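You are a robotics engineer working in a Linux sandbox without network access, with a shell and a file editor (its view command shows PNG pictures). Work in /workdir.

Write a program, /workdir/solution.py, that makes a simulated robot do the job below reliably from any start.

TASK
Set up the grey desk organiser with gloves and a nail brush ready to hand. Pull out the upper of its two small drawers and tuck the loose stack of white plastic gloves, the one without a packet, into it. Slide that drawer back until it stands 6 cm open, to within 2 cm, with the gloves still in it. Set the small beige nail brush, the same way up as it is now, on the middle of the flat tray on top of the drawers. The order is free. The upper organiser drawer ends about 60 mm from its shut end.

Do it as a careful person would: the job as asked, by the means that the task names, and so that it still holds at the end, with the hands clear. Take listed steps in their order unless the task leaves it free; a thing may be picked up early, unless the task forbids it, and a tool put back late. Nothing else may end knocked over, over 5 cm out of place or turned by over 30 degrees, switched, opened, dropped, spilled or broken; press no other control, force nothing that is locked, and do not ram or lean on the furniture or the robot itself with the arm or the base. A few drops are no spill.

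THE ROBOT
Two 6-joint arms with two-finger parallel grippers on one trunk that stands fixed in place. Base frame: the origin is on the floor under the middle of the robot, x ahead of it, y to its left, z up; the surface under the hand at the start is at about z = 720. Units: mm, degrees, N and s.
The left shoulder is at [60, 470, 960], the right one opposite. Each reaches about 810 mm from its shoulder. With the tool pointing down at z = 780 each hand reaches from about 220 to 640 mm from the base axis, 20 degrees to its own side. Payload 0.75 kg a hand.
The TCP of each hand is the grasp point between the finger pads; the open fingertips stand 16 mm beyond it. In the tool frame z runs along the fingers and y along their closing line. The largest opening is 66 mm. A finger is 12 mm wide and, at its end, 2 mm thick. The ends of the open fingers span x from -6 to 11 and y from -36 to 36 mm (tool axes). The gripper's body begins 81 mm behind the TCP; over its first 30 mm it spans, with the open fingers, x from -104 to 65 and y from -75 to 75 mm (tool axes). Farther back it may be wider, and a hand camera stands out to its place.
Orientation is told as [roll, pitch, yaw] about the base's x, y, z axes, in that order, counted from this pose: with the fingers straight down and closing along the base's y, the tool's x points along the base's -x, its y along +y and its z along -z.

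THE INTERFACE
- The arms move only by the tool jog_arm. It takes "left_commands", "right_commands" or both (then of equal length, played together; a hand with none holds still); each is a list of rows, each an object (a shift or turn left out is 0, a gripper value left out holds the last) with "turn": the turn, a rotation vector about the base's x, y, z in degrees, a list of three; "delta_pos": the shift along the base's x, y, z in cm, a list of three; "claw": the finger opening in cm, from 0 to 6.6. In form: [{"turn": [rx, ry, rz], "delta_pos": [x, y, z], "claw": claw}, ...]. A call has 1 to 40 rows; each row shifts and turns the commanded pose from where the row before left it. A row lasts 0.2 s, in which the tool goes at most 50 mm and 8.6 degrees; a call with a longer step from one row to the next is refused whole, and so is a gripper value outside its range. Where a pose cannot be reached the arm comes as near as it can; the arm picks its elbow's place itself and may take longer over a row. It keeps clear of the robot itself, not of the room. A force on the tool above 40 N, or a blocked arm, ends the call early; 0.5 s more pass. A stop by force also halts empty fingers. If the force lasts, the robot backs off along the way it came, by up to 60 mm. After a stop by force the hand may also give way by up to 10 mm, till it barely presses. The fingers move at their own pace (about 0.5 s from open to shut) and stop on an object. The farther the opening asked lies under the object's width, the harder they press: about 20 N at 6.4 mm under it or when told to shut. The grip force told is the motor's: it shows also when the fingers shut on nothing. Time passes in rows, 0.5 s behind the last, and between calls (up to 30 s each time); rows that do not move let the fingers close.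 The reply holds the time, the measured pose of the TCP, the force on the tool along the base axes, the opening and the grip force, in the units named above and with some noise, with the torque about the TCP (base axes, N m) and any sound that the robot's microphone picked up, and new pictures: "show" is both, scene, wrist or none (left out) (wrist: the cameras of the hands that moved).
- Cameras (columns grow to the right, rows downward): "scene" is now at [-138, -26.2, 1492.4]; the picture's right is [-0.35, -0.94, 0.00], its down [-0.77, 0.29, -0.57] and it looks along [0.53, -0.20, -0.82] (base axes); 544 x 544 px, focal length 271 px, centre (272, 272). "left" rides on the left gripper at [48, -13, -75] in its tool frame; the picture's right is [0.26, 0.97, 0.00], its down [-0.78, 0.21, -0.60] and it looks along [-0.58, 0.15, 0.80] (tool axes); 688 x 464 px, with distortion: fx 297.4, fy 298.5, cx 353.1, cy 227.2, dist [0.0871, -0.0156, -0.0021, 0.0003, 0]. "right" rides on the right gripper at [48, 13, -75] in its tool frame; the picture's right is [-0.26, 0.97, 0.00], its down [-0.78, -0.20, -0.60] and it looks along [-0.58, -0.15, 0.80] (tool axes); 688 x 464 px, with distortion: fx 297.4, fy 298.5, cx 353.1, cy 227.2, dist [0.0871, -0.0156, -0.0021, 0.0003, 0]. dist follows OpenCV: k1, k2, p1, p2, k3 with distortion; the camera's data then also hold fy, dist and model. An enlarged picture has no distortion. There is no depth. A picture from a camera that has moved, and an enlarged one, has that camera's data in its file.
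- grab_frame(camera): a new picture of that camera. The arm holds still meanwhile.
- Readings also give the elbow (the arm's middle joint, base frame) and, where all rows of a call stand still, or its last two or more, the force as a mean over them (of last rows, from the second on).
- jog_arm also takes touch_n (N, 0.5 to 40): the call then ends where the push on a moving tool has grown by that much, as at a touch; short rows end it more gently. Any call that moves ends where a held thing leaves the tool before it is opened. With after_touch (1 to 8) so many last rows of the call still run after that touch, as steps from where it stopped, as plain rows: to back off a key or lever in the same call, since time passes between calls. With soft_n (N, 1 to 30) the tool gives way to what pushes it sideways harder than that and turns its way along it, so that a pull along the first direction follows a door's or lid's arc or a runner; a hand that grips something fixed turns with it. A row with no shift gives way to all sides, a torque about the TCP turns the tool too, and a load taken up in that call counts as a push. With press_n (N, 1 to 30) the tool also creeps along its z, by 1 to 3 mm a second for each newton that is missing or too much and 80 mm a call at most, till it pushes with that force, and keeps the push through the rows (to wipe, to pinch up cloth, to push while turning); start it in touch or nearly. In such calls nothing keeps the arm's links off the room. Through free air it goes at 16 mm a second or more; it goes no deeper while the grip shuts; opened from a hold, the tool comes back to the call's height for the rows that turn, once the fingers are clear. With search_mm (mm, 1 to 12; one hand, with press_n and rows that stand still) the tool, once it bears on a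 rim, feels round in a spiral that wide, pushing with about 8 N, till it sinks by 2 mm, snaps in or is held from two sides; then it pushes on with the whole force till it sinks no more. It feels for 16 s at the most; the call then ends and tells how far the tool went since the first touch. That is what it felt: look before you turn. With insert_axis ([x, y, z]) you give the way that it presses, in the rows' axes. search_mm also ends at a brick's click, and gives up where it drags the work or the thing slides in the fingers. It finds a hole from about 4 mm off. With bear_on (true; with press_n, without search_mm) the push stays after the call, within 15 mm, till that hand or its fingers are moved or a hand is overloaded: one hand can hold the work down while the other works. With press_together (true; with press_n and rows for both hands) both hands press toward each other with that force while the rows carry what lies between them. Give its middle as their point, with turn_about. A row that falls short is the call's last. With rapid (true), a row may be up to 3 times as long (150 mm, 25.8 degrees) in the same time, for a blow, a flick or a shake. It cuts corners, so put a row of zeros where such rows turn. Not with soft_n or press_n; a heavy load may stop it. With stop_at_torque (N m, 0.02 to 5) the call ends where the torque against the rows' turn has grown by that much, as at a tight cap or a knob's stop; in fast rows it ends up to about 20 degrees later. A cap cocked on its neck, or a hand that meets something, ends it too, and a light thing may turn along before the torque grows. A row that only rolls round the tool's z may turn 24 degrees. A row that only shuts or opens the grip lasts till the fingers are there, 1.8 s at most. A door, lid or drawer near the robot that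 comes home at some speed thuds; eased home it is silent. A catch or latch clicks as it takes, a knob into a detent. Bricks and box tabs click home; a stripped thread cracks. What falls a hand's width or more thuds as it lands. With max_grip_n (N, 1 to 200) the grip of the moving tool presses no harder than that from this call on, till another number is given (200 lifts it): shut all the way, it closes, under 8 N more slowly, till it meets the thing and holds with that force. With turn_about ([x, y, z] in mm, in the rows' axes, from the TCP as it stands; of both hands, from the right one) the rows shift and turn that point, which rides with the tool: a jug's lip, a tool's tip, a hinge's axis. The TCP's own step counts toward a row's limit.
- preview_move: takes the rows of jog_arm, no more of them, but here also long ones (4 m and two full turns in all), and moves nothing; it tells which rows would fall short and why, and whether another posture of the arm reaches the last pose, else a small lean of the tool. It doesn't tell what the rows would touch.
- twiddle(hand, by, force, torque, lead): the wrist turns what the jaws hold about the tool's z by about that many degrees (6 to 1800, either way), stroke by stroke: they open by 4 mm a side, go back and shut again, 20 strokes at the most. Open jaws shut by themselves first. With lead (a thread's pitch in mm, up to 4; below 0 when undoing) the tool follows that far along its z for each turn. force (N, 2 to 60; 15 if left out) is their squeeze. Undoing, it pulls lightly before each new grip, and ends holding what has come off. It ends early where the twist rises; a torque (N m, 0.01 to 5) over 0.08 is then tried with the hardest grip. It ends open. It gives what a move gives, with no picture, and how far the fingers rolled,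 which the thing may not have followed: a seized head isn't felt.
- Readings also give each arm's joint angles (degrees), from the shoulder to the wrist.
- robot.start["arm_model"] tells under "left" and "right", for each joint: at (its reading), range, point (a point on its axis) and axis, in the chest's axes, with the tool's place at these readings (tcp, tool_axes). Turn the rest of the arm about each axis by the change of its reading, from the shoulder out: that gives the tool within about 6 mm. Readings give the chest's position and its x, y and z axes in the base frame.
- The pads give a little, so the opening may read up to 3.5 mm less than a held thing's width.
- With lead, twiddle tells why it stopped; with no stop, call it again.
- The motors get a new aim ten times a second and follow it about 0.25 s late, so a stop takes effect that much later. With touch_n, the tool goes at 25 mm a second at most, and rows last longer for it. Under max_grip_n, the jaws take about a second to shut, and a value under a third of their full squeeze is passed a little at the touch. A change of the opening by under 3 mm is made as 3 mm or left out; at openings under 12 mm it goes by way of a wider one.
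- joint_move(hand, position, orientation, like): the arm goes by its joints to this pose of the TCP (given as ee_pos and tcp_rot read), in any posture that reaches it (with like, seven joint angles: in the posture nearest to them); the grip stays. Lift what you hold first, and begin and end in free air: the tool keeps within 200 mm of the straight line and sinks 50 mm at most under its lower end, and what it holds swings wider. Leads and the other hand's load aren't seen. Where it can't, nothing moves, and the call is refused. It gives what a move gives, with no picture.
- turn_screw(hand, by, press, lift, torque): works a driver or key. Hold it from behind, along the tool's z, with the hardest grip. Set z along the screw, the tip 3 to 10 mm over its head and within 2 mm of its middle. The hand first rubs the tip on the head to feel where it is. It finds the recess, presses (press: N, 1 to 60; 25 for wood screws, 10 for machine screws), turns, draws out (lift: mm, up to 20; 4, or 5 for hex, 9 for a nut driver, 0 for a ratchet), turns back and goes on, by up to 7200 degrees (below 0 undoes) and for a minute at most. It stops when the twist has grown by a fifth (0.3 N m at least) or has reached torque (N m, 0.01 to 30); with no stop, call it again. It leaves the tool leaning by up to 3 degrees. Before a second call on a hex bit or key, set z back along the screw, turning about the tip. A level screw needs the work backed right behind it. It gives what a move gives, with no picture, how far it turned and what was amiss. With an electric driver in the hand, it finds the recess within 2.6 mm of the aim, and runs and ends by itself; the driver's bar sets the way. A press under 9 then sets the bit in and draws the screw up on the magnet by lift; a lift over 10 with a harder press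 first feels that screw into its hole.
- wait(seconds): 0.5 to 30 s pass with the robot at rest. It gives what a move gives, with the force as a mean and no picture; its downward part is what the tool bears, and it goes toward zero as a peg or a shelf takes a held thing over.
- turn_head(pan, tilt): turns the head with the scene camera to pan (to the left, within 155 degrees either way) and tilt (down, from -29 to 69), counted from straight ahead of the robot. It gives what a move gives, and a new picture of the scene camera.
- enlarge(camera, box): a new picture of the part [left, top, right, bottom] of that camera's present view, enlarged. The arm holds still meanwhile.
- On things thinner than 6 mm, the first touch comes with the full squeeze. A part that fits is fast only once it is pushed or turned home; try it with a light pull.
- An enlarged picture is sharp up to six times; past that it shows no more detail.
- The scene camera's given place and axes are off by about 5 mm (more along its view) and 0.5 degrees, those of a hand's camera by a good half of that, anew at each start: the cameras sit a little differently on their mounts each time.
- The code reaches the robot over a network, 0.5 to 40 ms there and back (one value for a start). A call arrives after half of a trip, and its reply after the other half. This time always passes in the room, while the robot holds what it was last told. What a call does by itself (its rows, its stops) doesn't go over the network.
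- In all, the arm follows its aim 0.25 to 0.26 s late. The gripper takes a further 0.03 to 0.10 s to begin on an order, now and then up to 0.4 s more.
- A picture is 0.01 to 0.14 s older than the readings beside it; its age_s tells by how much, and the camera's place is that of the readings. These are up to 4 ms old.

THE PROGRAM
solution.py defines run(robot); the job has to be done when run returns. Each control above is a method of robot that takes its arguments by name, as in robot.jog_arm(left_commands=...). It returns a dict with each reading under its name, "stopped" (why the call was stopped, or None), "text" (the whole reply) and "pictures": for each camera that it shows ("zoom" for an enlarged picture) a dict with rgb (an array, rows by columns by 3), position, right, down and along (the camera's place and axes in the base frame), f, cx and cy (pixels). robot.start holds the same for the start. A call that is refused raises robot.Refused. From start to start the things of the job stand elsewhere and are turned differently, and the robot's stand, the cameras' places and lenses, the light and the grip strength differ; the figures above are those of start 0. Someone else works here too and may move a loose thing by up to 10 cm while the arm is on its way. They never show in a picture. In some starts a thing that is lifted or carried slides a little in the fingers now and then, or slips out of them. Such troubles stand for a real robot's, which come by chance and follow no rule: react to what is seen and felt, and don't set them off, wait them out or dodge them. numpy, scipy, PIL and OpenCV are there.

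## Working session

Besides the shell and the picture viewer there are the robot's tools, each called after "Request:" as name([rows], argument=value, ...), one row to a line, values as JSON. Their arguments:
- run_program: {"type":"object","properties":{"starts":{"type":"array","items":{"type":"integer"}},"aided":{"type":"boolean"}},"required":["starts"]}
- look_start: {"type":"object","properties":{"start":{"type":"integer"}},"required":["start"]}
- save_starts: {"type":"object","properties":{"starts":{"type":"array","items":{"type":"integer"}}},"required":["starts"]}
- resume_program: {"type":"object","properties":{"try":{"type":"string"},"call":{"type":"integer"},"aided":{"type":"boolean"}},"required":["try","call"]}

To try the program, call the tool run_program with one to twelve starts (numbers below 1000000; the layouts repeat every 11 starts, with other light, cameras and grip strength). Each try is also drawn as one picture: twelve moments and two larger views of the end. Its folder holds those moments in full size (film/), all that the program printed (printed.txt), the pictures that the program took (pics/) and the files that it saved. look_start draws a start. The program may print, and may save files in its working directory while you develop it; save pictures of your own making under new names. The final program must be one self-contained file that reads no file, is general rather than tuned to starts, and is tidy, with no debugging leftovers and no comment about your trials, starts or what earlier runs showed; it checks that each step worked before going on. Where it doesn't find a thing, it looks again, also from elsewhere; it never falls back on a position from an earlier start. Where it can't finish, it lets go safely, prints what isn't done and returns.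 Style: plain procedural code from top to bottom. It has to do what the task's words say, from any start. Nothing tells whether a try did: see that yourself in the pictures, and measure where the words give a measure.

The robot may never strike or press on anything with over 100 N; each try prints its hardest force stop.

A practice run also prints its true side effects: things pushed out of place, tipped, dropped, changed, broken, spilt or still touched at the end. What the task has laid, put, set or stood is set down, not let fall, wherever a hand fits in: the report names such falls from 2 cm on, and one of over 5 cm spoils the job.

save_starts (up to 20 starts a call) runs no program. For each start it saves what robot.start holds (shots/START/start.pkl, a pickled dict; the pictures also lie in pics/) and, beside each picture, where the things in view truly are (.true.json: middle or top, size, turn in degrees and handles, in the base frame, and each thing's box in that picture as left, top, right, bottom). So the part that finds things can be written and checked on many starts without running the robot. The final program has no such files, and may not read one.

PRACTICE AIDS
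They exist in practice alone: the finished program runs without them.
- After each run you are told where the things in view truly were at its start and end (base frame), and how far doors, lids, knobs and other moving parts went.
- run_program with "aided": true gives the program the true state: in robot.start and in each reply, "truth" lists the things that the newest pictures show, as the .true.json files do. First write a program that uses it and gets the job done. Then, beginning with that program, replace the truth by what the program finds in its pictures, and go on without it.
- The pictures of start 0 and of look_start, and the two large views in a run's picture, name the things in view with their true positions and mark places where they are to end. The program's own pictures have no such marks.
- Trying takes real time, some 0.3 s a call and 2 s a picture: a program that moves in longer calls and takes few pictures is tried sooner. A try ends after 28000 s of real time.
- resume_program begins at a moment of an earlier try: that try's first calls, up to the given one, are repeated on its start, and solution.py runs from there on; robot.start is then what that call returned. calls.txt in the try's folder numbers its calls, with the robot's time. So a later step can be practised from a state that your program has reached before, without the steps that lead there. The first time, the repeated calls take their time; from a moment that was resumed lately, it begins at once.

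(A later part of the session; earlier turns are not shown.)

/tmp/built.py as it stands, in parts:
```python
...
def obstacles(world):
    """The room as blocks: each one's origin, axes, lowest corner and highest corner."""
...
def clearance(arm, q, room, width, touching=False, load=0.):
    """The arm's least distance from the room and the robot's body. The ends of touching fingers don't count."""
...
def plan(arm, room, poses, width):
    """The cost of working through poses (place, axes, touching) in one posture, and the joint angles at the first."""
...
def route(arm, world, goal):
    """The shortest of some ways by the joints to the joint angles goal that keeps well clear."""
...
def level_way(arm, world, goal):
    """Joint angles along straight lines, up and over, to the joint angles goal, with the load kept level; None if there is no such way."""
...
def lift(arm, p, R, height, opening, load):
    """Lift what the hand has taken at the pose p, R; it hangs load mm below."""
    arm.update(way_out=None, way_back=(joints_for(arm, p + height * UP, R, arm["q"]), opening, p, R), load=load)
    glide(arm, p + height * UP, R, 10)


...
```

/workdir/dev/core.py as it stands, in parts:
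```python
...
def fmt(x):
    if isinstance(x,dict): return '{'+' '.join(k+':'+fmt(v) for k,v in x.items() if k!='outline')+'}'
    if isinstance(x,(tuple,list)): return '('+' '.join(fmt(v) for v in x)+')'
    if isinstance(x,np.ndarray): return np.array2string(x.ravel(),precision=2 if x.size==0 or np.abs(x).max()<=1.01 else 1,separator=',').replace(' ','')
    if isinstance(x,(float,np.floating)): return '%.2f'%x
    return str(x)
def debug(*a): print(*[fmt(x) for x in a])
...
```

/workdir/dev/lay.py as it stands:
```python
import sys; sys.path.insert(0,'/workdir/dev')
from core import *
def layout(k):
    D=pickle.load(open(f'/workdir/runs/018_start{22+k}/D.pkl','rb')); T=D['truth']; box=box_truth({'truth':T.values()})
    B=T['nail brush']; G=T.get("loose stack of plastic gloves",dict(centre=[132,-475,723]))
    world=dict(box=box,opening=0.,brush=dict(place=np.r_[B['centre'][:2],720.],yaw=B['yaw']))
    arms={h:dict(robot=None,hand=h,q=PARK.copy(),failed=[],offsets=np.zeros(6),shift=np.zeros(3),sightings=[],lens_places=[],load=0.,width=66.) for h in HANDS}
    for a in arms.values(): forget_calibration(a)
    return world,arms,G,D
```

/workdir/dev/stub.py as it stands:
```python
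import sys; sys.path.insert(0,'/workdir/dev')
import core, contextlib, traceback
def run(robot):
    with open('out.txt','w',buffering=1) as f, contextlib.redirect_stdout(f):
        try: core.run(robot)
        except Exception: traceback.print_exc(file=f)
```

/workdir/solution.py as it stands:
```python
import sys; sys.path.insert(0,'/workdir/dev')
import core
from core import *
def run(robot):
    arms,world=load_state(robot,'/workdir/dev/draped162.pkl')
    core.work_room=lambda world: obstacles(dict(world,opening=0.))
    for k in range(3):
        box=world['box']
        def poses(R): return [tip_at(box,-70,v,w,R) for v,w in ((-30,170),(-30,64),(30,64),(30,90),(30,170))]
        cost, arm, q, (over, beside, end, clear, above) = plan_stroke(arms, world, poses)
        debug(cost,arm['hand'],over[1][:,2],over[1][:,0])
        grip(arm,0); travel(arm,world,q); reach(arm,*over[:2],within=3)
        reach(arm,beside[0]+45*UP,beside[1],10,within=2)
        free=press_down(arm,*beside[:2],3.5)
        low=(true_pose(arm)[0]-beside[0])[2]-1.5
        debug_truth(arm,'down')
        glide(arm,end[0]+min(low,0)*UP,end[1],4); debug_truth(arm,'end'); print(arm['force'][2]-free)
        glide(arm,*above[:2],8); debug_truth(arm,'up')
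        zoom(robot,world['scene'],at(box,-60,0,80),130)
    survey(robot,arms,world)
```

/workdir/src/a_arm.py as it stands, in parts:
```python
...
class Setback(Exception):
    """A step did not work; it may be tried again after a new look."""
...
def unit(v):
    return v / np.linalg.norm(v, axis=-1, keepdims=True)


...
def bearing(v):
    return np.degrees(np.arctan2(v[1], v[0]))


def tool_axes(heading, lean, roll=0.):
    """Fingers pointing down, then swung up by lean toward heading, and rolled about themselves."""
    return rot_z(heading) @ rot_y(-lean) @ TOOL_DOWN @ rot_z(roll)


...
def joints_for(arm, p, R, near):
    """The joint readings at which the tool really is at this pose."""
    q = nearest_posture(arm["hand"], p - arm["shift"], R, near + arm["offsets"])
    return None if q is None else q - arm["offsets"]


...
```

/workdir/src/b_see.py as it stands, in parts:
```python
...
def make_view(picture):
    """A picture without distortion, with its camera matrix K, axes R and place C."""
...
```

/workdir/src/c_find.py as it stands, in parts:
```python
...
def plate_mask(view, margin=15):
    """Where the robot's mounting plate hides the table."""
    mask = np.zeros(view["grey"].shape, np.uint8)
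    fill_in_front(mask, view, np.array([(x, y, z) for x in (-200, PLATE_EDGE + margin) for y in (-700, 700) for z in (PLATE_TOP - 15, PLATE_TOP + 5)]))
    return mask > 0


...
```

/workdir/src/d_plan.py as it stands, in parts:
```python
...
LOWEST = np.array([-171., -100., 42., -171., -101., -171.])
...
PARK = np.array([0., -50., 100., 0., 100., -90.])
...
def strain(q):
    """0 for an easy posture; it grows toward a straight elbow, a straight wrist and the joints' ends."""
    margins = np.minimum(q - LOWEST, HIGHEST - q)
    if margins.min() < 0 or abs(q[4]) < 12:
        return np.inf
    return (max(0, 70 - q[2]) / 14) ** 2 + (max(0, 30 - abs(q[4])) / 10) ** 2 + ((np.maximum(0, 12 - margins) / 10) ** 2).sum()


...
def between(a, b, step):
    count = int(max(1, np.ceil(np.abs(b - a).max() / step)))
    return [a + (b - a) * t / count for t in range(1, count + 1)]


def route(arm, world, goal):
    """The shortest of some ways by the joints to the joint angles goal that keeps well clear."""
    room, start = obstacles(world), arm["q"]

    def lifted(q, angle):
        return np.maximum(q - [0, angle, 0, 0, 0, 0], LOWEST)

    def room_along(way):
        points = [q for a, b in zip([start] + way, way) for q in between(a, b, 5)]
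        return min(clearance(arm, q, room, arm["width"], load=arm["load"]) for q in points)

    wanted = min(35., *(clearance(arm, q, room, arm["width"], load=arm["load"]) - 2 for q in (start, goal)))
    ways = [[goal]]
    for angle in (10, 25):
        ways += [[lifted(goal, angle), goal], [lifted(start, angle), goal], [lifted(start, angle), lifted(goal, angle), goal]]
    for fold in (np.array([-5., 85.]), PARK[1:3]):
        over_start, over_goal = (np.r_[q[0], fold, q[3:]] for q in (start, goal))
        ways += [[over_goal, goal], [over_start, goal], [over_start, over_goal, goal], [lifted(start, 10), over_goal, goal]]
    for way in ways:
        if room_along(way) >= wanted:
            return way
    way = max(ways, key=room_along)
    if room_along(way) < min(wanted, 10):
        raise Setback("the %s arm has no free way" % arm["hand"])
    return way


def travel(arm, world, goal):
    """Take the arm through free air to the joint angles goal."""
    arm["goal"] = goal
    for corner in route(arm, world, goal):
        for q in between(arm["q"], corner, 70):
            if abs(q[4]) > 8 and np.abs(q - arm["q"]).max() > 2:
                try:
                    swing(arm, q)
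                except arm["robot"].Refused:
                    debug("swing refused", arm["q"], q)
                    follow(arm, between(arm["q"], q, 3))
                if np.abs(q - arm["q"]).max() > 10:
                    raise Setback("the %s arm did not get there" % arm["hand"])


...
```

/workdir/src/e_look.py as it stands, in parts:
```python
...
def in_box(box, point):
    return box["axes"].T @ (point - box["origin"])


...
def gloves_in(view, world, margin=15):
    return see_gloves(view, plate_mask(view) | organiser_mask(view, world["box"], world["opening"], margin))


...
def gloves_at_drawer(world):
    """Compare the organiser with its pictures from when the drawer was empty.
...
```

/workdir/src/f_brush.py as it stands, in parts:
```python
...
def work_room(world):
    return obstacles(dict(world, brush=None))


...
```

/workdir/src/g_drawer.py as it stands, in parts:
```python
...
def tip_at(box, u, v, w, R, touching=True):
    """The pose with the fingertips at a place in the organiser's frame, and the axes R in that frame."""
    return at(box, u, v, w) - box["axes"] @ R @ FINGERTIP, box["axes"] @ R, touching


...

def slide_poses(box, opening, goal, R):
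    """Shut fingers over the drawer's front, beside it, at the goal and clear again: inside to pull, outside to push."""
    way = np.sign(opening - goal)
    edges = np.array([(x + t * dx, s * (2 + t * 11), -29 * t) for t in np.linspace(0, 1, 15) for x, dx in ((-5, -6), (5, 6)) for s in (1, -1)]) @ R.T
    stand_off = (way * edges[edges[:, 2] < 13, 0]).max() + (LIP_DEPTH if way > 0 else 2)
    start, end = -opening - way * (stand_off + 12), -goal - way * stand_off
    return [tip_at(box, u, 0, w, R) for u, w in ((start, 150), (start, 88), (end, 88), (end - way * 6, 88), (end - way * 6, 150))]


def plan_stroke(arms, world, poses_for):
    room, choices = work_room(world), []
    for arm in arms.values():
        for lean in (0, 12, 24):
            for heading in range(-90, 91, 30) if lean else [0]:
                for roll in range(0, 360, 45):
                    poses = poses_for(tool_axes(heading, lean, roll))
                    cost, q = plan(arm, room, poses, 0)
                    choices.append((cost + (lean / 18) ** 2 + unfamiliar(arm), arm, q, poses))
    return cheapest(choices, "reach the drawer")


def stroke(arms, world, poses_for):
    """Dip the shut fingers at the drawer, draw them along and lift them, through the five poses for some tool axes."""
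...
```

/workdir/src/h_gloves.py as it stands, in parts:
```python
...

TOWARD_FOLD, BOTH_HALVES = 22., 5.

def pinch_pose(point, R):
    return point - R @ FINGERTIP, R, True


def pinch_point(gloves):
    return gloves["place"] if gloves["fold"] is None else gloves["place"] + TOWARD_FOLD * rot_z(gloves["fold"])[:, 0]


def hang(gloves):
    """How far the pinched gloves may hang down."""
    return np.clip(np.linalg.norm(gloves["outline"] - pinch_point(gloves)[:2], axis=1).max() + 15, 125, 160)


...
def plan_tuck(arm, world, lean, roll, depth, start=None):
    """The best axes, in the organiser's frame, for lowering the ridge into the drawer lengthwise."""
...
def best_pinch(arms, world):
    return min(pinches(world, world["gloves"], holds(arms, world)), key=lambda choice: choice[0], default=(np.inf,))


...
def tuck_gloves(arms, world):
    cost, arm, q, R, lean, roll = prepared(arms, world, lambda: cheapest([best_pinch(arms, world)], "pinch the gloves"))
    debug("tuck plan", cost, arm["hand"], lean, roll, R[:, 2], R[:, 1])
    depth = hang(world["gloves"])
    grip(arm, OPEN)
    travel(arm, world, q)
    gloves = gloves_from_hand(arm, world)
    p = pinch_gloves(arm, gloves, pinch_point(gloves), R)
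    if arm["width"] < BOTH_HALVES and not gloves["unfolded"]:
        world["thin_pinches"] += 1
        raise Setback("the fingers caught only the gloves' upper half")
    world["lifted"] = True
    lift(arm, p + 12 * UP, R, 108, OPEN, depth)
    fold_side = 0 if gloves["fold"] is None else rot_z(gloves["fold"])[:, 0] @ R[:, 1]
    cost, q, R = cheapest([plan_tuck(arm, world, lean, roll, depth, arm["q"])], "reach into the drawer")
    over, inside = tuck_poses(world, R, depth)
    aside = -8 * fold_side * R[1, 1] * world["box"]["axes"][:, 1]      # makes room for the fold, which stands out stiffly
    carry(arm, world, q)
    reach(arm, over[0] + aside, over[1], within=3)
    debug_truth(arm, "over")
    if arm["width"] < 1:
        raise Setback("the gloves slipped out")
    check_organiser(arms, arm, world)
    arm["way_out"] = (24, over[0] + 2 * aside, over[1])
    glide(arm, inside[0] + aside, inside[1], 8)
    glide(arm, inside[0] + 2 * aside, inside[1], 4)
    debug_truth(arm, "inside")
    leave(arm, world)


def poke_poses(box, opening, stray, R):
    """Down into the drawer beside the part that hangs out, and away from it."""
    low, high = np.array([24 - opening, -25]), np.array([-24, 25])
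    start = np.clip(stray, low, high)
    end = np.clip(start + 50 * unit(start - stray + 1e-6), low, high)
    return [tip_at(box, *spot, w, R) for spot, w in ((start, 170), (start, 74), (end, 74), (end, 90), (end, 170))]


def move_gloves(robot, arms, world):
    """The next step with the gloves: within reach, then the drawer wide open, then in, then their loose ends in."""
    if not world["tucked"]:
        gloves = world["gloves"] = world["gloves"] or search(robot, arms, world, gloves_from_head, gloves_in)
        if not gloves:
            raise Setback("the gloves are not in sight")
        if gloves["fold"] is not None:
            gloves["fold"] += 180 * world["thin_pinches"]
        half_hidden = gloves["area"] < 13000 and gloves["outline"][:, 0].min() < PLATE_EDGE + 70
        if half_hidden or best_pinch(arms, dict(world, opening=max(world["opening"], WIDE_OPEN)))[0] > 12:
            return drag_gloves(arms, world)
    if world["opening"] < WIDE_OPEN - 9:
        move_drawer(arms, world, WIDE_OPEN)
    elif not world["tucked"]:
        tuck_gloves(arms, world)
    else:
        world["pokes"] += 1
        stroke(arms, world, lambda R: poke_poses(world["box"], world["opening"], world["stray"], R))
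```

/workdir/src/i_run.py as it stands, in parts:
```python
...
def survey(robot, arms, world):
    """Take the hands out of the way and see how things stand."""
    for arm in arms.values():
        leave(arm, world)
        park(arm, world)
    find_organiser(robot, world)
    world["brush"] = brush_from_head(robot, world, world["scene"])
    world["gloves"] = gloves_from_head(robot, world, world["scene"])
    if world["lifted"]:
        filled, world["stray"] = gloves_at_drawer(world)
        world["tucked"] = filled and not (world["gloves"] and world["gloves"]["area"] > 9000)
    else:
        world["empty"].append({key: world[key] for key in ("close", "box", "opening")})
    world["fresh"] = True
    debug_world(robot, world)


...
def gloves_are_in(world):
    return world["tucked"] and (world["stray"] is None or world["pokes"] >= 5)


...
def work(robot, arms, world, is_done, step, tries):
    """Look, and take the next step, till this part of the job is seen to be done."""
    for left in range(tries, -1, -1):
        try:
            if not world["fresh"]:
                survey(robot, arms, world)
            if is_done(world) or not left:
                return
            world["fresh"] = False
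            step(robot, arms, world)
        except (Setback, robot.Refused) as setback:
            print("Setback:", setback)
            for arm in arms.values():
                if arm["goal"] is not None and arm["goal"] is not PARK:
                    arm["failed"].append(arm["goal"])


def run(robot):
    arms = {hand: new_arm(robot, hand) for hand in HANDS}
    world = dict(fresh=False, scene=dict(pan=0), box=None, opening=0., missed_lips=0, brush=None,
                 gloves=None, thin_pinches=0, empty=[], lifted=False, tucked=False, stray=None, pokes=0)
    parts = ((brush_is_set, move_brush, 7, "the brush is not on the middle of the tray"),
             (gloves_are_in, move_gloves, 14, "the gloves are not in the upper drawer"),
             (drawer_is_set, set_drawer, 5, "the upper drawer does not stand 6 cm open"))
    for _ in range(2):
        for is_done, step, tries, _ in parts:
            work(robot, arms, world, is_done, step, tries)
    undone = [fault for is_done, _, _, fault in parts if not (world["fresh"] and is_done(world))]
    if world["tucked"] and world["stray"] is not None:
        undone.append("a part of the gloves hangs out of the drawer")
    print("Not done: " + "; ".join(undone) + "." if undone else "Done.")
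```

View /tmp/m.png

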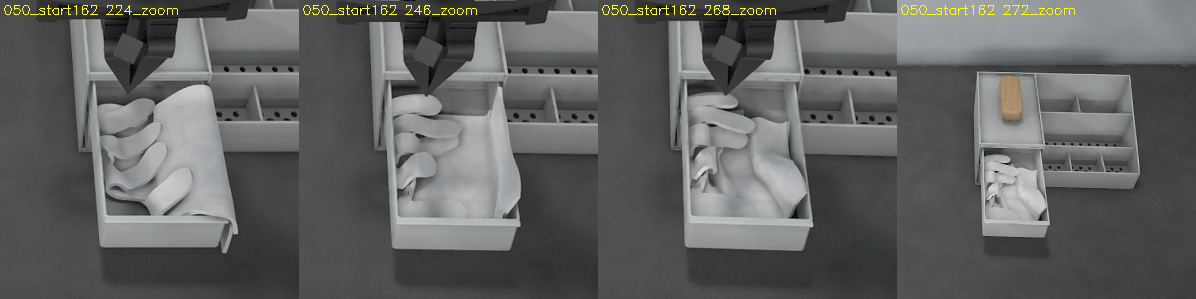

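```bash
cd /workdir && python - <<'EOF'
s=open('src/g_drawer.py').read()
old=s[s.index('def slide_poses'):s.index('    start, end = -opening - way')]
new='''def finger_reach(R, way, height):
    """How far the shut fingers stand out from their tips along the level direction way, up to this height above the tips."""
    edges = np.array([(x * (5 + t * 6), y * (2 + t * 11), -29 * t) for t in np.linspace(0, 2, 29) for x in (1, -1) for y in (1, -1)]) @ R.T
    return (edges[edges[:, 2] < height, :2] @ way).max()


def slide_poses(box, opening, goal, R):
    """Shut fingers over the drawer's front, beside it, at the goal and clear again: inside to pull, outside to push."""
    way = np.sign(opening - goal)
    stand_off = finger_reach(R, [way, 0], 13) + (LIP_DEPTH if way > 0 else 2)
'''
s=s.replace(old,new)
s=s.replace('''def plan_stroke(arms, world, poses_for):
    room, choices = work_room(world), []''','''def plan_stroke(arms, world, poses_for):
    room, choices = obstacles(dict(world, opening=0.)), []''')
open('src/g_drawer.py','w').write(s)
s=open('src/h_gloves.py').read()
old=s[s.index('def poke_poses'):s.index('def move_gloves')]
new='''def draw_in_poses(box, opening, stray, R):
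    """Shut fingers down onto the gloves beside the part that hangs out, and away from it across the drawer's floor."""
    low = np.array([5 - opening, 2 - DRAWER_HALF]) + [finger_reach(R, -way, 42) for way in np.eye(2)]
    high = np.array([-6, DRAWER_HALF - 2]) - [finger_reach(R, way, 45) for way in np.eye(2)]
    start = np.clip(stray, low, high)
    end = np.clip(start + 60 * unit(start - stray + 1e-6), low, high)
    return [tip_at(box, *spot, DRAWER_FLOOR + height, R) for spot, height in ((start, 112), (start, 2.5), (end, 2.5), (end, 30), (end, 112))]


def last_stray(world):
    """Where a part of the gloves hung out at the last look, or at the one before: drawn in halfway, it stands up unseen."""
    return next((stray for stray in world["strays"][:2] if stray is not None), None)


'''
s=s.replace(old,new)
s=s.replace('''        world["pokes"] += 1
        stroke(arms, world, lambda R: poke_poses(world["box"], world["opening"], world["stray"], R))''','''        world["draws"] += 1
        stroke(arms, world, lambda R: draw_in_poses(world["box"], world["opening"], last_stray(world), R))''')
open('src/h_gloves.py','w').write(s)
s=open('src/i_run.py').read()
s=s.replace('''        filled, world["stray"] = gloves_at_drawer(world)
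''','''        filled, stray = gloves_at_drawer(world)
        world["strays"].insert(0, stray)
''')
s=s.replace('''(world["stray"] is None or world["pokes"] >= 5)''','''(last_stray(world) is None or world["draws"] >= 6)''')
s=s.replace('stray=None, pokes=0)','strays=[], draws=0)')
s=s.replace('''world["tucked"] and world["stray"] is not None''','''world["tucked"] and world["strays"][0] is not None''')
open('src/i_run.py','w').write(s)
EOF
cat dev/t7.py | head -60; sed -i 's/stray=None, pokes=0/strays=[], draws=0/' dev/stub_*.py dev/t*.py
```

```text
from lay import *
import core
for k in range(11):
    world,arms,G,D=layout(k); box=world['box']; v=make_view(D['scene']); v['hidden']=plate_mask(v); world['scene']=v; world.update(missed_lips=0,tucked=False)
    world['gloves']=gloves_in(v,world) or gloves_in(D['wrist'][0],world)
    for a in arms.values(): a['sightings']=[1]
    while True:
        c,a,g,t=plan_brush(arms,world); cp,q,skew=plan_pick(a,work_room(world),world['brush'],g)
        p,R,_=hand_on_brush(world['brush'],g,skew); q0=joints_for(a,p+75*UP,R,q); q1=plan_put(a,work_room(world),t,g)[1]
        a.update(q=q0,load=50.,width=35); w=level_way(a,dict(world,brush=None),q1)
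        tilt=max(np.degrees(np.arccos(np.clip((true_pose(a,q)[1]@R.T)[2,2],-1,1))) for q in between(q0,q1,3))
        debug(k,'brush',c,a['hand'],g[2][2,2],g[1],skew,q0.round(),q1.round(),'way',w and len(w),'tilt',tilt)
        a.update(q=PARK,load=0.,width=66); world['brush']=t
        if t['place'][2]>800: break
    world['opening']=141
    if k in (1,7): world['gloves']=dict(world['gloves'],place=world['gloves']['place']+[0,100,0],outline=world['gloves']['outline']+[0,100])
    if k==6: continue
    c,a,q,R,lean,roll=best_pinch(arms,world); d=hang(world['gloves'])
    q0=joints_for(a,pinch_pose(pinch_point(world['gloves']),R)[0]+120*UP,R,q); q1=plan_tuck(a,world,lean,roll,d,q0)[1]
    a.update(q=q0,load=d,width=6); w=level_way(a,world,q1)
    debug(k,'   gloves',c,a['hand'],lean,q0.round(),q1.round(),'way',w and len(w))
```

```bash
cd /workdir && cat dev/lay.py; cat > dev/t13.py <<'EOF'
from lay import *
import core
for k in range(11):
    world,arms,G,D=layout(k); box=world['box']; v=make_view(D['scene']); v['hidden']=plate_mask(v); world['scene']=v; world.update(missed_lips=0,tucked=False)
    world['gloves']=gloves_in(v,world) or gloves_in(D['wrist'][0],world)
    for a in arms.values(): a['sightings']=[1]
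    world['brush']=dict(place=at(box,*TRAY_MIDDLE),yaw=bearing(box['axes'][:,0]),roll=0)
    o=[]
    for op,goal in ((50,141),(141,60),(75,60),(45,60)):
        c,a,q,poses=plan_stroke(arms,world,lambda R:slide_poses(box,op,goal,R)); o.append('%s%.1f'%(a['hand'][0],c))
    for stray in ((-70,-55),(-70,55),(-150,0),(10,0)):
        c,a,q,poses=plan_stroke(arms,world,lambda R:draw_in_poses(box,141,np.array(stray,float),R)); o.append('| %s%.1f'%(a['hand'][0],c)+fmt(in_box(box,poses[1][0]+poses[1][1]@FINGERTIP)[:2].round())+fmt(in_box(box,poses[2][0]+poses[1][1]@FINGERTIP)[:2].round()))
    print(k,*o)
    world['opening']=141
    if k in (1,7): world['gloves']=dict(world['gloves'],place=world['gloves']['place']+[0,100,0],outline=world['gloves']['outline']+[0,100])
    if k==6: world['gloves']=dict(world['gloves'],place=world['gloves']['place']+[150,60,0],outline=world['gloves']['outline']+[150,60],fold=-135)
    c,a,q,R,lean,roll=best_pinch(arms,world); d=hang(world['gloves'])
    q0=joints_for(a,pinch_pose(pinch_point(world['gloves']),R)[0]+120*UP,R,q); c2,q1,R2=plan_tuck(a,world,lean,roll,d,q0)
    a.update(q=q0,load=d,width=6); w=level_way(a,world,q1)
    debug(k,'   gloves',c,a['hand'],lean,d,c2,'x',R2[:,0],'z',R2[:,2],'way',w and len(w))
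EOF
cd dev && python t13.py
```

```text
import sys; sys.path.insert(0,'/workdir/dev')
from core import *
def layout(k):
    D=pickle.load(open(f'/workdir/runs/018_start{22+k}/D.pkl','rb')); T=D['truth']; box=box_truth({'truth':T.values()})
    B=T['nail brush']; G=T.get("loose stack of plastic gloves",dict(centre=[132,-475,723]))
    world=dict(box=box,opening=0.,brush=dict(place=np.r_[B['centre'][:2],720.],yaw=B['yaw']))
    arms={h:dict(robot=None,hand=h,q=PARK.copy(),failed=[],offsets=np.zeros(6),shift=np.zeros(3),sightings=[],lens_places=[],load=0.,width=66.) for h in HANDS}
    for a in arms.values(): forget_calibration(a)
    return world,arms,G,D
0 r0.3 r0.0 r0.0 r0.7 | r0.0[-70.,-27.][-70.,26.] | r0.0[-70.,26.][-70.,-27.] | r0.0[-122.,0.][-62.,0.] | r4.2[-11.,0.][-71.,0.]
0    gloves 0.59 right 12 125.00 0.77 x [0.98,0.,0.21] z [0.21,0.,-0.98] way 31
1 l0.8 l0.2 l0.2 l1.2 | l0.4[-70.,-28.][-70.,17.] | l0.4[-70.,17.][-70.,-28.] | l0.4[-108.,0.][-48.,0.] | l4.2[-11.,0.][-71.,0.]
1    gloves 3.17 left 24 125.00 0.13 x [-0.91,0.,-0.41] z [0.41,0.,-0.91] way 15
2 r0.5 r0.0 r0.0 r0.7 | r0.3[-70.,-22.][-70.,22.] | r0.3[-70.,22.][-70.,-22.] | r0.1[-118.,0.][-58.,0.] | r4.2[-11.,0.][-71.,0.]
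2    gloves 0.30 right 12 125.00 0.77 x [0.98,0.,0.21] z [0.21,0.,-0.98] way 30
3 r1.4 r0.4 r0.4 r2.0 | r1.2[-70.,-16.][-70.,27.] | r1.2[-70.,27.][-70.,-16.] | r0.6[-114.,-0.][-54.,0.] | r4.9[-11.,0.][-71.,0.]
3    gloves 0.81 right 12 125.00 1.15 x [0.98,-0.04,0.2] z [0.21,0.17,-0.96] way 30
4 r0.3 r0.0 r0.0 r0.7 | r0.0[-70.,-27.][-70.,26.] | r0.0[-70.,26.][-70.,-27.] | r0.0[-122.,0.][-62.,0.] | r4.3[-11.,0.][-71.,0.]
4    gloves 0.86 right 12 125.00 0.71 x [0.98,0.,0.21] z [0.21,0.,-0.98] way 31
5 r0.3 r0.0 r0.0 r0.7 | r0.0[-70.,-27.][-70.,26.] | r0.0[-70.,26.][-70.,-27.] | r0.0[-122.,0.][-62.,0.] | r4.2[-11.,0.][-71.,0.]
5    gloves 0.30 right 12 125.00 0.73 x [0.98,0.,0.21] z [0.21,0.,-0.98] way 31
6 r0.3 r0.0 r0.0 r0.7 | r0.0[-70.,-27.][-70.,26.] | r0.0[-70.,26.][-70.,-27.] | r0.0[-122.,0.][-62.,0.] | r4.2[-11.,0.][-71.,0.]
6    gloves 2.32 right 24 125.00 0.18 x [0.91,0.,0.41] z [0.41,0.,-0.91] way 12
7 l1.0 l0.4 l0.4 l1.5 | l0.5[-70.,-28.][-70.,17.] | l0.5[-70.,17.][-70.,-28.] | l0.5[-108.,0.][-48.,0.] | l4.2[-11.,0.][-71.,0.]
7    gloves 3.78 left 24 125.00 0.13 x [-0.91,0.,-0.41] z [0.41,0.,-0.91] way 15
8 r0.3 r0.0 r0.0 r0.7 | r0.0[-70.,-27.][-70.,26.] | r0.0[-70.,26.][-70.,-27.] | r0.0[-122.,0.][-62.,0.] | r4.2[-11.,0.][-71.,0.]
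8    gloves 0.97 right 0 125.00 0.28 x [-1.,0.,0.] z [0.,0.,-1.] way 14
9 l0.6 l0.2 l0.2 l1.0 | l0.5[-70.,-28.][-70.,15.] | l0.5[-70.,15.][-70.,-28.] | l0.4[-109.,0.][-49.,0.] | l4.2[-11.,0.][-71.,0.]
9    gloves 2.62 right 12 125.00 3.06 x [0.98,-0.07,0.2] z [0.21,0.33,-0.92] way 31
10 r1.3 r0.4 r0.4 r1.9 | r1.1[-70.,-16.][-70.,27.] | r1.1[-70.,27.][-70.,-16.] | r0.5[-114.,0.][-54.,0.] | r4.8[-11.,0.][-71.,0.]
10    gloves 0.86 right 12 125.00 1.18 x [0.98,-0.04,0.2] z [0.21,0.17,-0.96] way 30
```

```bash
cd /workdir && cat > dev/t14.py <<'EOF'
from lay import *
import core
rng=np.random.default_rng(0)
for k in (2,6,0,7):
    world,arms,G,D=layout(k); world['opening']=141.*(k!=2); room=obstacles(world); n=bad=0; T=[]
    while n<150:
        a=arms[HANDS[rng.integers(2)]]
        R=tool_axes(rng.uniform(0,360),rng.choice([0,12,24,36,48]),rng.choice([0,180]))
        p=np.array([rng.uniform(190,450),rng.uniform(-500,500),720+rng.uniform(45,90)])
        c,q=plan(a,room,[(p,R,False)],66)
        if c>8: continue
        n+=1; a['q']=q; t=time.time()
        try: route(a,world,PARK)
        except Setback:
            bad+=1
            if bad<4: debug(k,a['hand'],p,R[:,2],q.round(),c,clearance(a,q,room,66))
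        T.append(time.time()-t)
    print(k,bad,n,round(max(T),2))
EOF
cd dev && python t14.py
```

```text
2 left [384.5,360.7,776.1] [0.57,-0.15,-0.81] [21.,18.,147.,-171.,21.,-4.] 2.50 45.45
2 left [274.,490.7,776.9] [0.,0.,-1.] [-6.,7.,150.,-0.,24.,29.] 3.78 9.90
2 right [225.2,-386.8,788.5] [-0.65,0.37,-0.67] [2.,26.,133.,-155.,-67.,12.] 0.67 20.19
2 6 150 0.69
6 0 150 0.3
0 right [294.2,-294.2,803.5] [0.04,0.74,-0.67] [7.,18.,147.,-94.,-47.,21.] 0.23 40.00
0 left [413.1,456.5,780.1] [0.,0.,-1.] [2.,22.,120.,-0.,38.,145.] 0.00 43.24
0 right [369.1,-442.4,801.5] [0.,0.,-1.] [5.,13.,129.,0.,38.,-95.] 2.67 10.37
0 3 150 0.69
7 right [339.8,-457.1,799.] [0.18,0.1,-0.98] [-2.,6.,143.,17.,21.,132.] 0.76 32.55
7 left [426.8,466.6,782.1] [0.,0.,-1.] [1.,23.,117.,-0.,40.,128.] 1.13 17.25
7 left [258.5,112.7,781.9] [-0.65,-0.35,-0.67] [41.,41.,99.,48.,70.,40.] 3.60 7.24
7 4 150 0.7
```

```bash
cd /workdir && python - <<'EOF'
s=open('src/d_plan.py').read()
old=s[s.index('def route'):s.index('def travel')]
new='''def route(arm, world, goal):
    """A way by the joints to the joint angles goal that keeps well clear: a simple one, or else one by some posture in between."""
    room, start = obstacles(world), arm["q"]

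    def lifted(q, angle):
        return np.maximum(q - [0, angle, 0, 0, 0, 0], LOWEST)

    def is_free(way, berth):
        points = (q for a, b in zip([start] + way, way) for q in between(a, b, 5))
        return all(clearance(arm, q, room, arm["width"], load=arm["load"]) >= berth for q in points)

    ways = [[goal]]
    for angle in (10, 25):
        ways += [[lifted(goal, angle), goal], [lifted(start, angle), goal], [lifted(start, angle), lifted(goal, angle), goal]]
    for fold in (np.array([-5., 85.]), PARK[1:3]):
        over_start, over_goal = (np.r_[q[0], fold, q[3:]] for q in (start, goal))
        ways += [[over_goal, goal], [over_start, goal], [over_start, over_goal, goal], [lifted(start, 10), over_goal, goal]]
    for share, scatter in zip(np.tile([0, 1, .5], 60), np.random.default_rng(0).normal(0, 25, (180, 6))):
        via = lifted(start + share * (goal - start) + scatter, 20)
        ways += [[via, goal]] if strain(via) < 4 else []
    at_ends = min(clearance(arm, q, room, arm["width"], load=arm["load"]) for q in (start, goal))
    for berth in (35, 20, 10):
        for way in ways:
            if is_free(way, min(berth, at_ends - 2)):
                return way
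    raise Setback("the %s arm has no free way" % arm["hand"])


'''
s=s.replace(old,new)
open('src/d_plan.py','w').write(s)
EOF
cd dev && python t14.py
```

```text
2 0 150 1.27
6 0 150 0.14
0 0 150 0.89
7 0 150 1.29
```

```bash
cd /workdir && python - <<'EOF'
s=open('src/d_plan.py').read()
old=s[s.index('    for share, scatter in zip'):s.index('    raise Setback("the %s arm has no free way"')]
new='''    shares, scatter = np.tile([[0], [1], [.5]], (60, 1)), np.random.default_rng(0).normal(0, 25, (180, 6))
    detours = [[via, goal] for via in lifted(start + shares * (goal - start) + scatter, 20) if strain(via) < 4]
    at_ends = min(clearance(arm, q, room, arm["width"], load=arm["load"]) for q in (start, goal))
    for berth, these in ((35, ways), (20, ways + detours), (10, ways + detours)):
        for way in these:
            if is_free(way, min(berth, at_ends - 2)):
                return way
'''
s=s.replace(old,new)
open('src/d_plan.py','w').write(s)
EOF
(cd dev && python t14.py); grep -A1 "^WORLD\|^pinched\|^gloves from\|^dragged" runs/038_start127/out.txt | grep -v "^--" | cut -c1-250 | sed -n 1,26p; for d in runs/039_* runs/038_start116 runs/038_start138 runs/037_start117 runs/037_start122; do echo $d $(grep "^WORLD" $d/out.txt | sed 's/.*gloves //' | sed 's/(\[.*\] //; s/) False//' | tr '\n' ';'); done
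```

```text
2 0 150 0.26
6 0 150 0.14
0 0 150 0.29
7 0 150 0.32
WORLD [521.5,-454.5,720.] -44.39 op 1.00 brush ([-176.3,49.5,0.] 138.90 0.94) gloves None False
    t 15.1 upper(0.00) nail ([426,-303,737] 138.00 0) loose([132,-475,723] 726.00 [139,-388,722,43,-479,723,149,-571,723,227,-465,722])
WORLD [522.6,-455.2,720.] -44.46 op 2.00 brush ([90.4,0.1,106.] 136.74 0.92) gloves None False
    t 79.0 upper(0.00) nail ([584,-528,843] 135.00 0)
gloves from hand ([189.,-472.8,723.] 5924.03 -127.17) [183.7,-471.6,723.]
gloves fill 24341 0.92 0.90
pinched tip [213.1,-466.6,726.5] w 3.70 F [-3.6,-0.8,20.6] q [-7.,27.,141.,5.,40.,4.]
    T desk ([520,-590,776] -135.00) upper(0.00) nail ([584,-528,843] 135.00 0) loose([137,-468,726] 748.00 [148,-392,748,57,-473,722,172,-552,722,209,-471,726])
dragged tip [357.4,-372.2,726.3] w 3.40 F [-10.8,-0.4,11.3] q [9.,38.,109.,14.,59.,16.]
    T desk ([520,-590,776] -135.00) upper(0.00) nail ([584,-528,843] 135.00 0) loose([283,-389,725] 741.00 [277,-302,733,204,-411,722,333,-465,722,354,-378,726])
WORLD [522.6,-455.3,720.] -44.47 op 2.00 brush ([90.3,1.,106.] 135.66 0.92) gloves ([295.6,-391.1,723.] 15843.03 69.97) False
    t 123.2 upper(0.00) nail ([584,-528,843] 135.00 0) loose([274,-397,725] 741.00 [288,-308,729,192,-399,722,302,-486,723,359,-398,722])
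WORLD [520.5,-455.1,720.] -44.43 op 48.00 brush ([92.6,-0.1,106.] 136.66 0.93) gloves ([295.6,-391.1,723.] 15843.32 70.03) False
    t 154.8 upper(48.70) nail ([583,-529,843] 136.00 0) loose([274,-397,725] 741.00 [288,-308,729,192,-399,722,302,-486,723,359,-398,722])
WORLD [521.2,-455.2,720.] -44.55 op 142.00 brush ([92.,-1.1,106.] 135.58 0.91) gloves ([295.6,-391.1,723.] 15859.53 69.92) False
    t 180.7 upper(143.70) nail ([583,-529,843] 136.00 0) loose([274,-397,725] 741.00 [288,-308,729,192,-399,722,302,-486,723,359,-398,722])
gloves from hand ([284.5,-386.4,723.] 18803.72 56.24) [295.6,-391.1,723.]
gloves fill 56327 0.98 0.96
pinched tip [294.4,-372.6,726.7] w 3.10 F [-4.4,-0.8,12.9] q [15.,21.,140.,19.,26.,-149.]
    T desk ([519,-592,776] -135.00) upper(143.70) nail ([583,-529,843] 136.00 0) loose([292,-377,725] 739.00 [303,-285,728,212,-377,728,321,-465,724,381,-369,722])
WORLD [518.3,-457.3,720.] -43.64 op 142.00 brush ([92.3,0.9,106.] 137.45 0.93) gloves None True
    t 222.8 upper(143.40) nail ([581,-530,843] 136.00 0) loose([428,-447,787] 834.00 [387,-507,723,392,-437,827,416,-423,809,402,-430,729])
WORLD [518.4,-457.4,720.] -43.63 op 142.00 brush ([92.1,0.7,106.] 137.45 0.92) gloves None True
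    t 252.7 upper(143.40) nail ([581,-530,843] 136.00 0) loose([430,-446,787] 834.00 [385,-505,723,394,-434,827,416,-425,809,403,-428,730])
WORLD [518.3,-457.5,720.] -43.68 op 142.00 brush ([91.7,1.2,106.] 137.41 0.92) gloves None True
    t 258.7 upper(143.40) nail ([581,-530,843] 136.00 0) loose([430,-446,787] 834.00 [385,-505,723,394,-434,827,416,-425,809,403,-428,730])
runs/039_start105 None False;None False;None False;None False;None False;None False;None False;None False;16737.33 -119.44;16730.22 -119.46;16746.18 -119.83;None True;None True;None True;None True;None True;None True;None True;None True;None True;
runs/039_start127 None False;None False;16878.91 -129.29;16881.18 -129.28;16916.55 -129.26;None True;None True;
runs/039_start138 None False;None False;17032.15 -119.40;17032.91 -119.38;17065.27 -119.45;None True;None True;
runs/039_start149 None False;None False;17049.50 -133.88;17052.81 -133.94;17054.28 -134.08;None True;None True;
runs/039_start160 None False;None False;16480.44 -118.79;16495.55 -118.65;16509.53 -118.82;None True;None True;
runs/039_start61 None False;None False;16751.28 -122.45;16752.78 -122.44;16766.33 -122.42;None True;None True;
runs/038_start116 None False;None False;16047.29 -126.49;16047.53 -126.53;16055.40 -126.79;None True;None True;
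runs/038_start138 None False;None False;None False;None False;16911.97 -128.36;16915.21 -128.33;16933.06 -128.36;None True;None True;
runs/037_start117 18622.45 -87.88;18622.45 -87.90;17990.26 -87.90;17992.32 -87.91;17994.58 -87.96;None True;None True;
runs/037_start122 18823.79 -87.50;18826.06 -87.50;18137.73 -87.92;18134.59 -87.94;18136.69 -88.50;None True;None True;
```

```bash
cd /workdir && python - <<'EOF'
s=open('src/h_gloves.py').read()
old=s[s.index('    if arm["width"] < BOTH_HALVES'):s.index('    fold_side = 0')]
new='''    world["lifted"] = True
    lift(arm, p + 12 * UP, R, 108, OPEN, depth)
    if 1 < arm["width"] < BOTH_HALVES and not gloves["unfolded"] and world["thin_pinches"] < 2:
        world["thin_pinches"] += 1
        raise Setback("the fingers caught only the gloves' upper half")
'''
s=s.replace(old,new).replace("BOTH_HALVES = 22., 5.","BOTH_HALVES = 22., 4.4")
s=s.replace('''gloves["fold"] += 180 * world["thin_pinches"]''','''gloves["fold"] += 180 * world["thin_pinches"]      # the fold may have been taken for the wrong side''')
open('src/h_gloves.py','w').write(s)
s=open('src/i_run.py').read()
old=s[s.index('        world["strays"].insert'):s.index('    else:\n        world["empty"]')]
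new='''        world["tucked"] = filled and not (world["gloves"] and world["gloves"]["area"] > 9000)
        world["strays"].insert(0, stray if world["tucked"] else None)
'''
s=s.replace(old,new)
s=s.replace('except (Setback, robot.Refused) as setback:','except (Setback, robot.Refused, ValueError, IndexError, cv2.error) as setback:')
open('src/i_run.py','w').write(s)
EOF
sed -n 1,25p src/i_run.py; cp dev/stub.py solution.py
```

```text
# ---------------------------------------------------------------- the job

def survey(robot, arms, world):
    """Take the hands out of the way and see how things stand."""
    for arm in arms.values():
        leave(arm, world)
        park(arm, world)
    find_organiser(robot, world)
    world["brush"] = brush_from_head(robot, world, world["scene"])
    world["gloves"] = gloves_from_head(robot, world, world["scene"])
    if world["lifted"]:
        filled, stray = gloves_at_drawer(world)
        world["tucked"] = filled and not (world["gloves"] and world["gloves"]["area"] > 9000)
        world["strays"].insert(0, stray if world["tucked"] else None)
    else:
        world["empty"].append({key: world[key] for key in ("close", "box", "opening")})
    world["fresh"] = True
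    debug_world(robot, world)


def brush_is_set(world):
    brush = world["brush"]
    return bool(brush) and brush["roll"] == 0 and np.linalg.norm(in_box(world["box"], brush["place"]) - TRAY_MIDDLE) < 10
```

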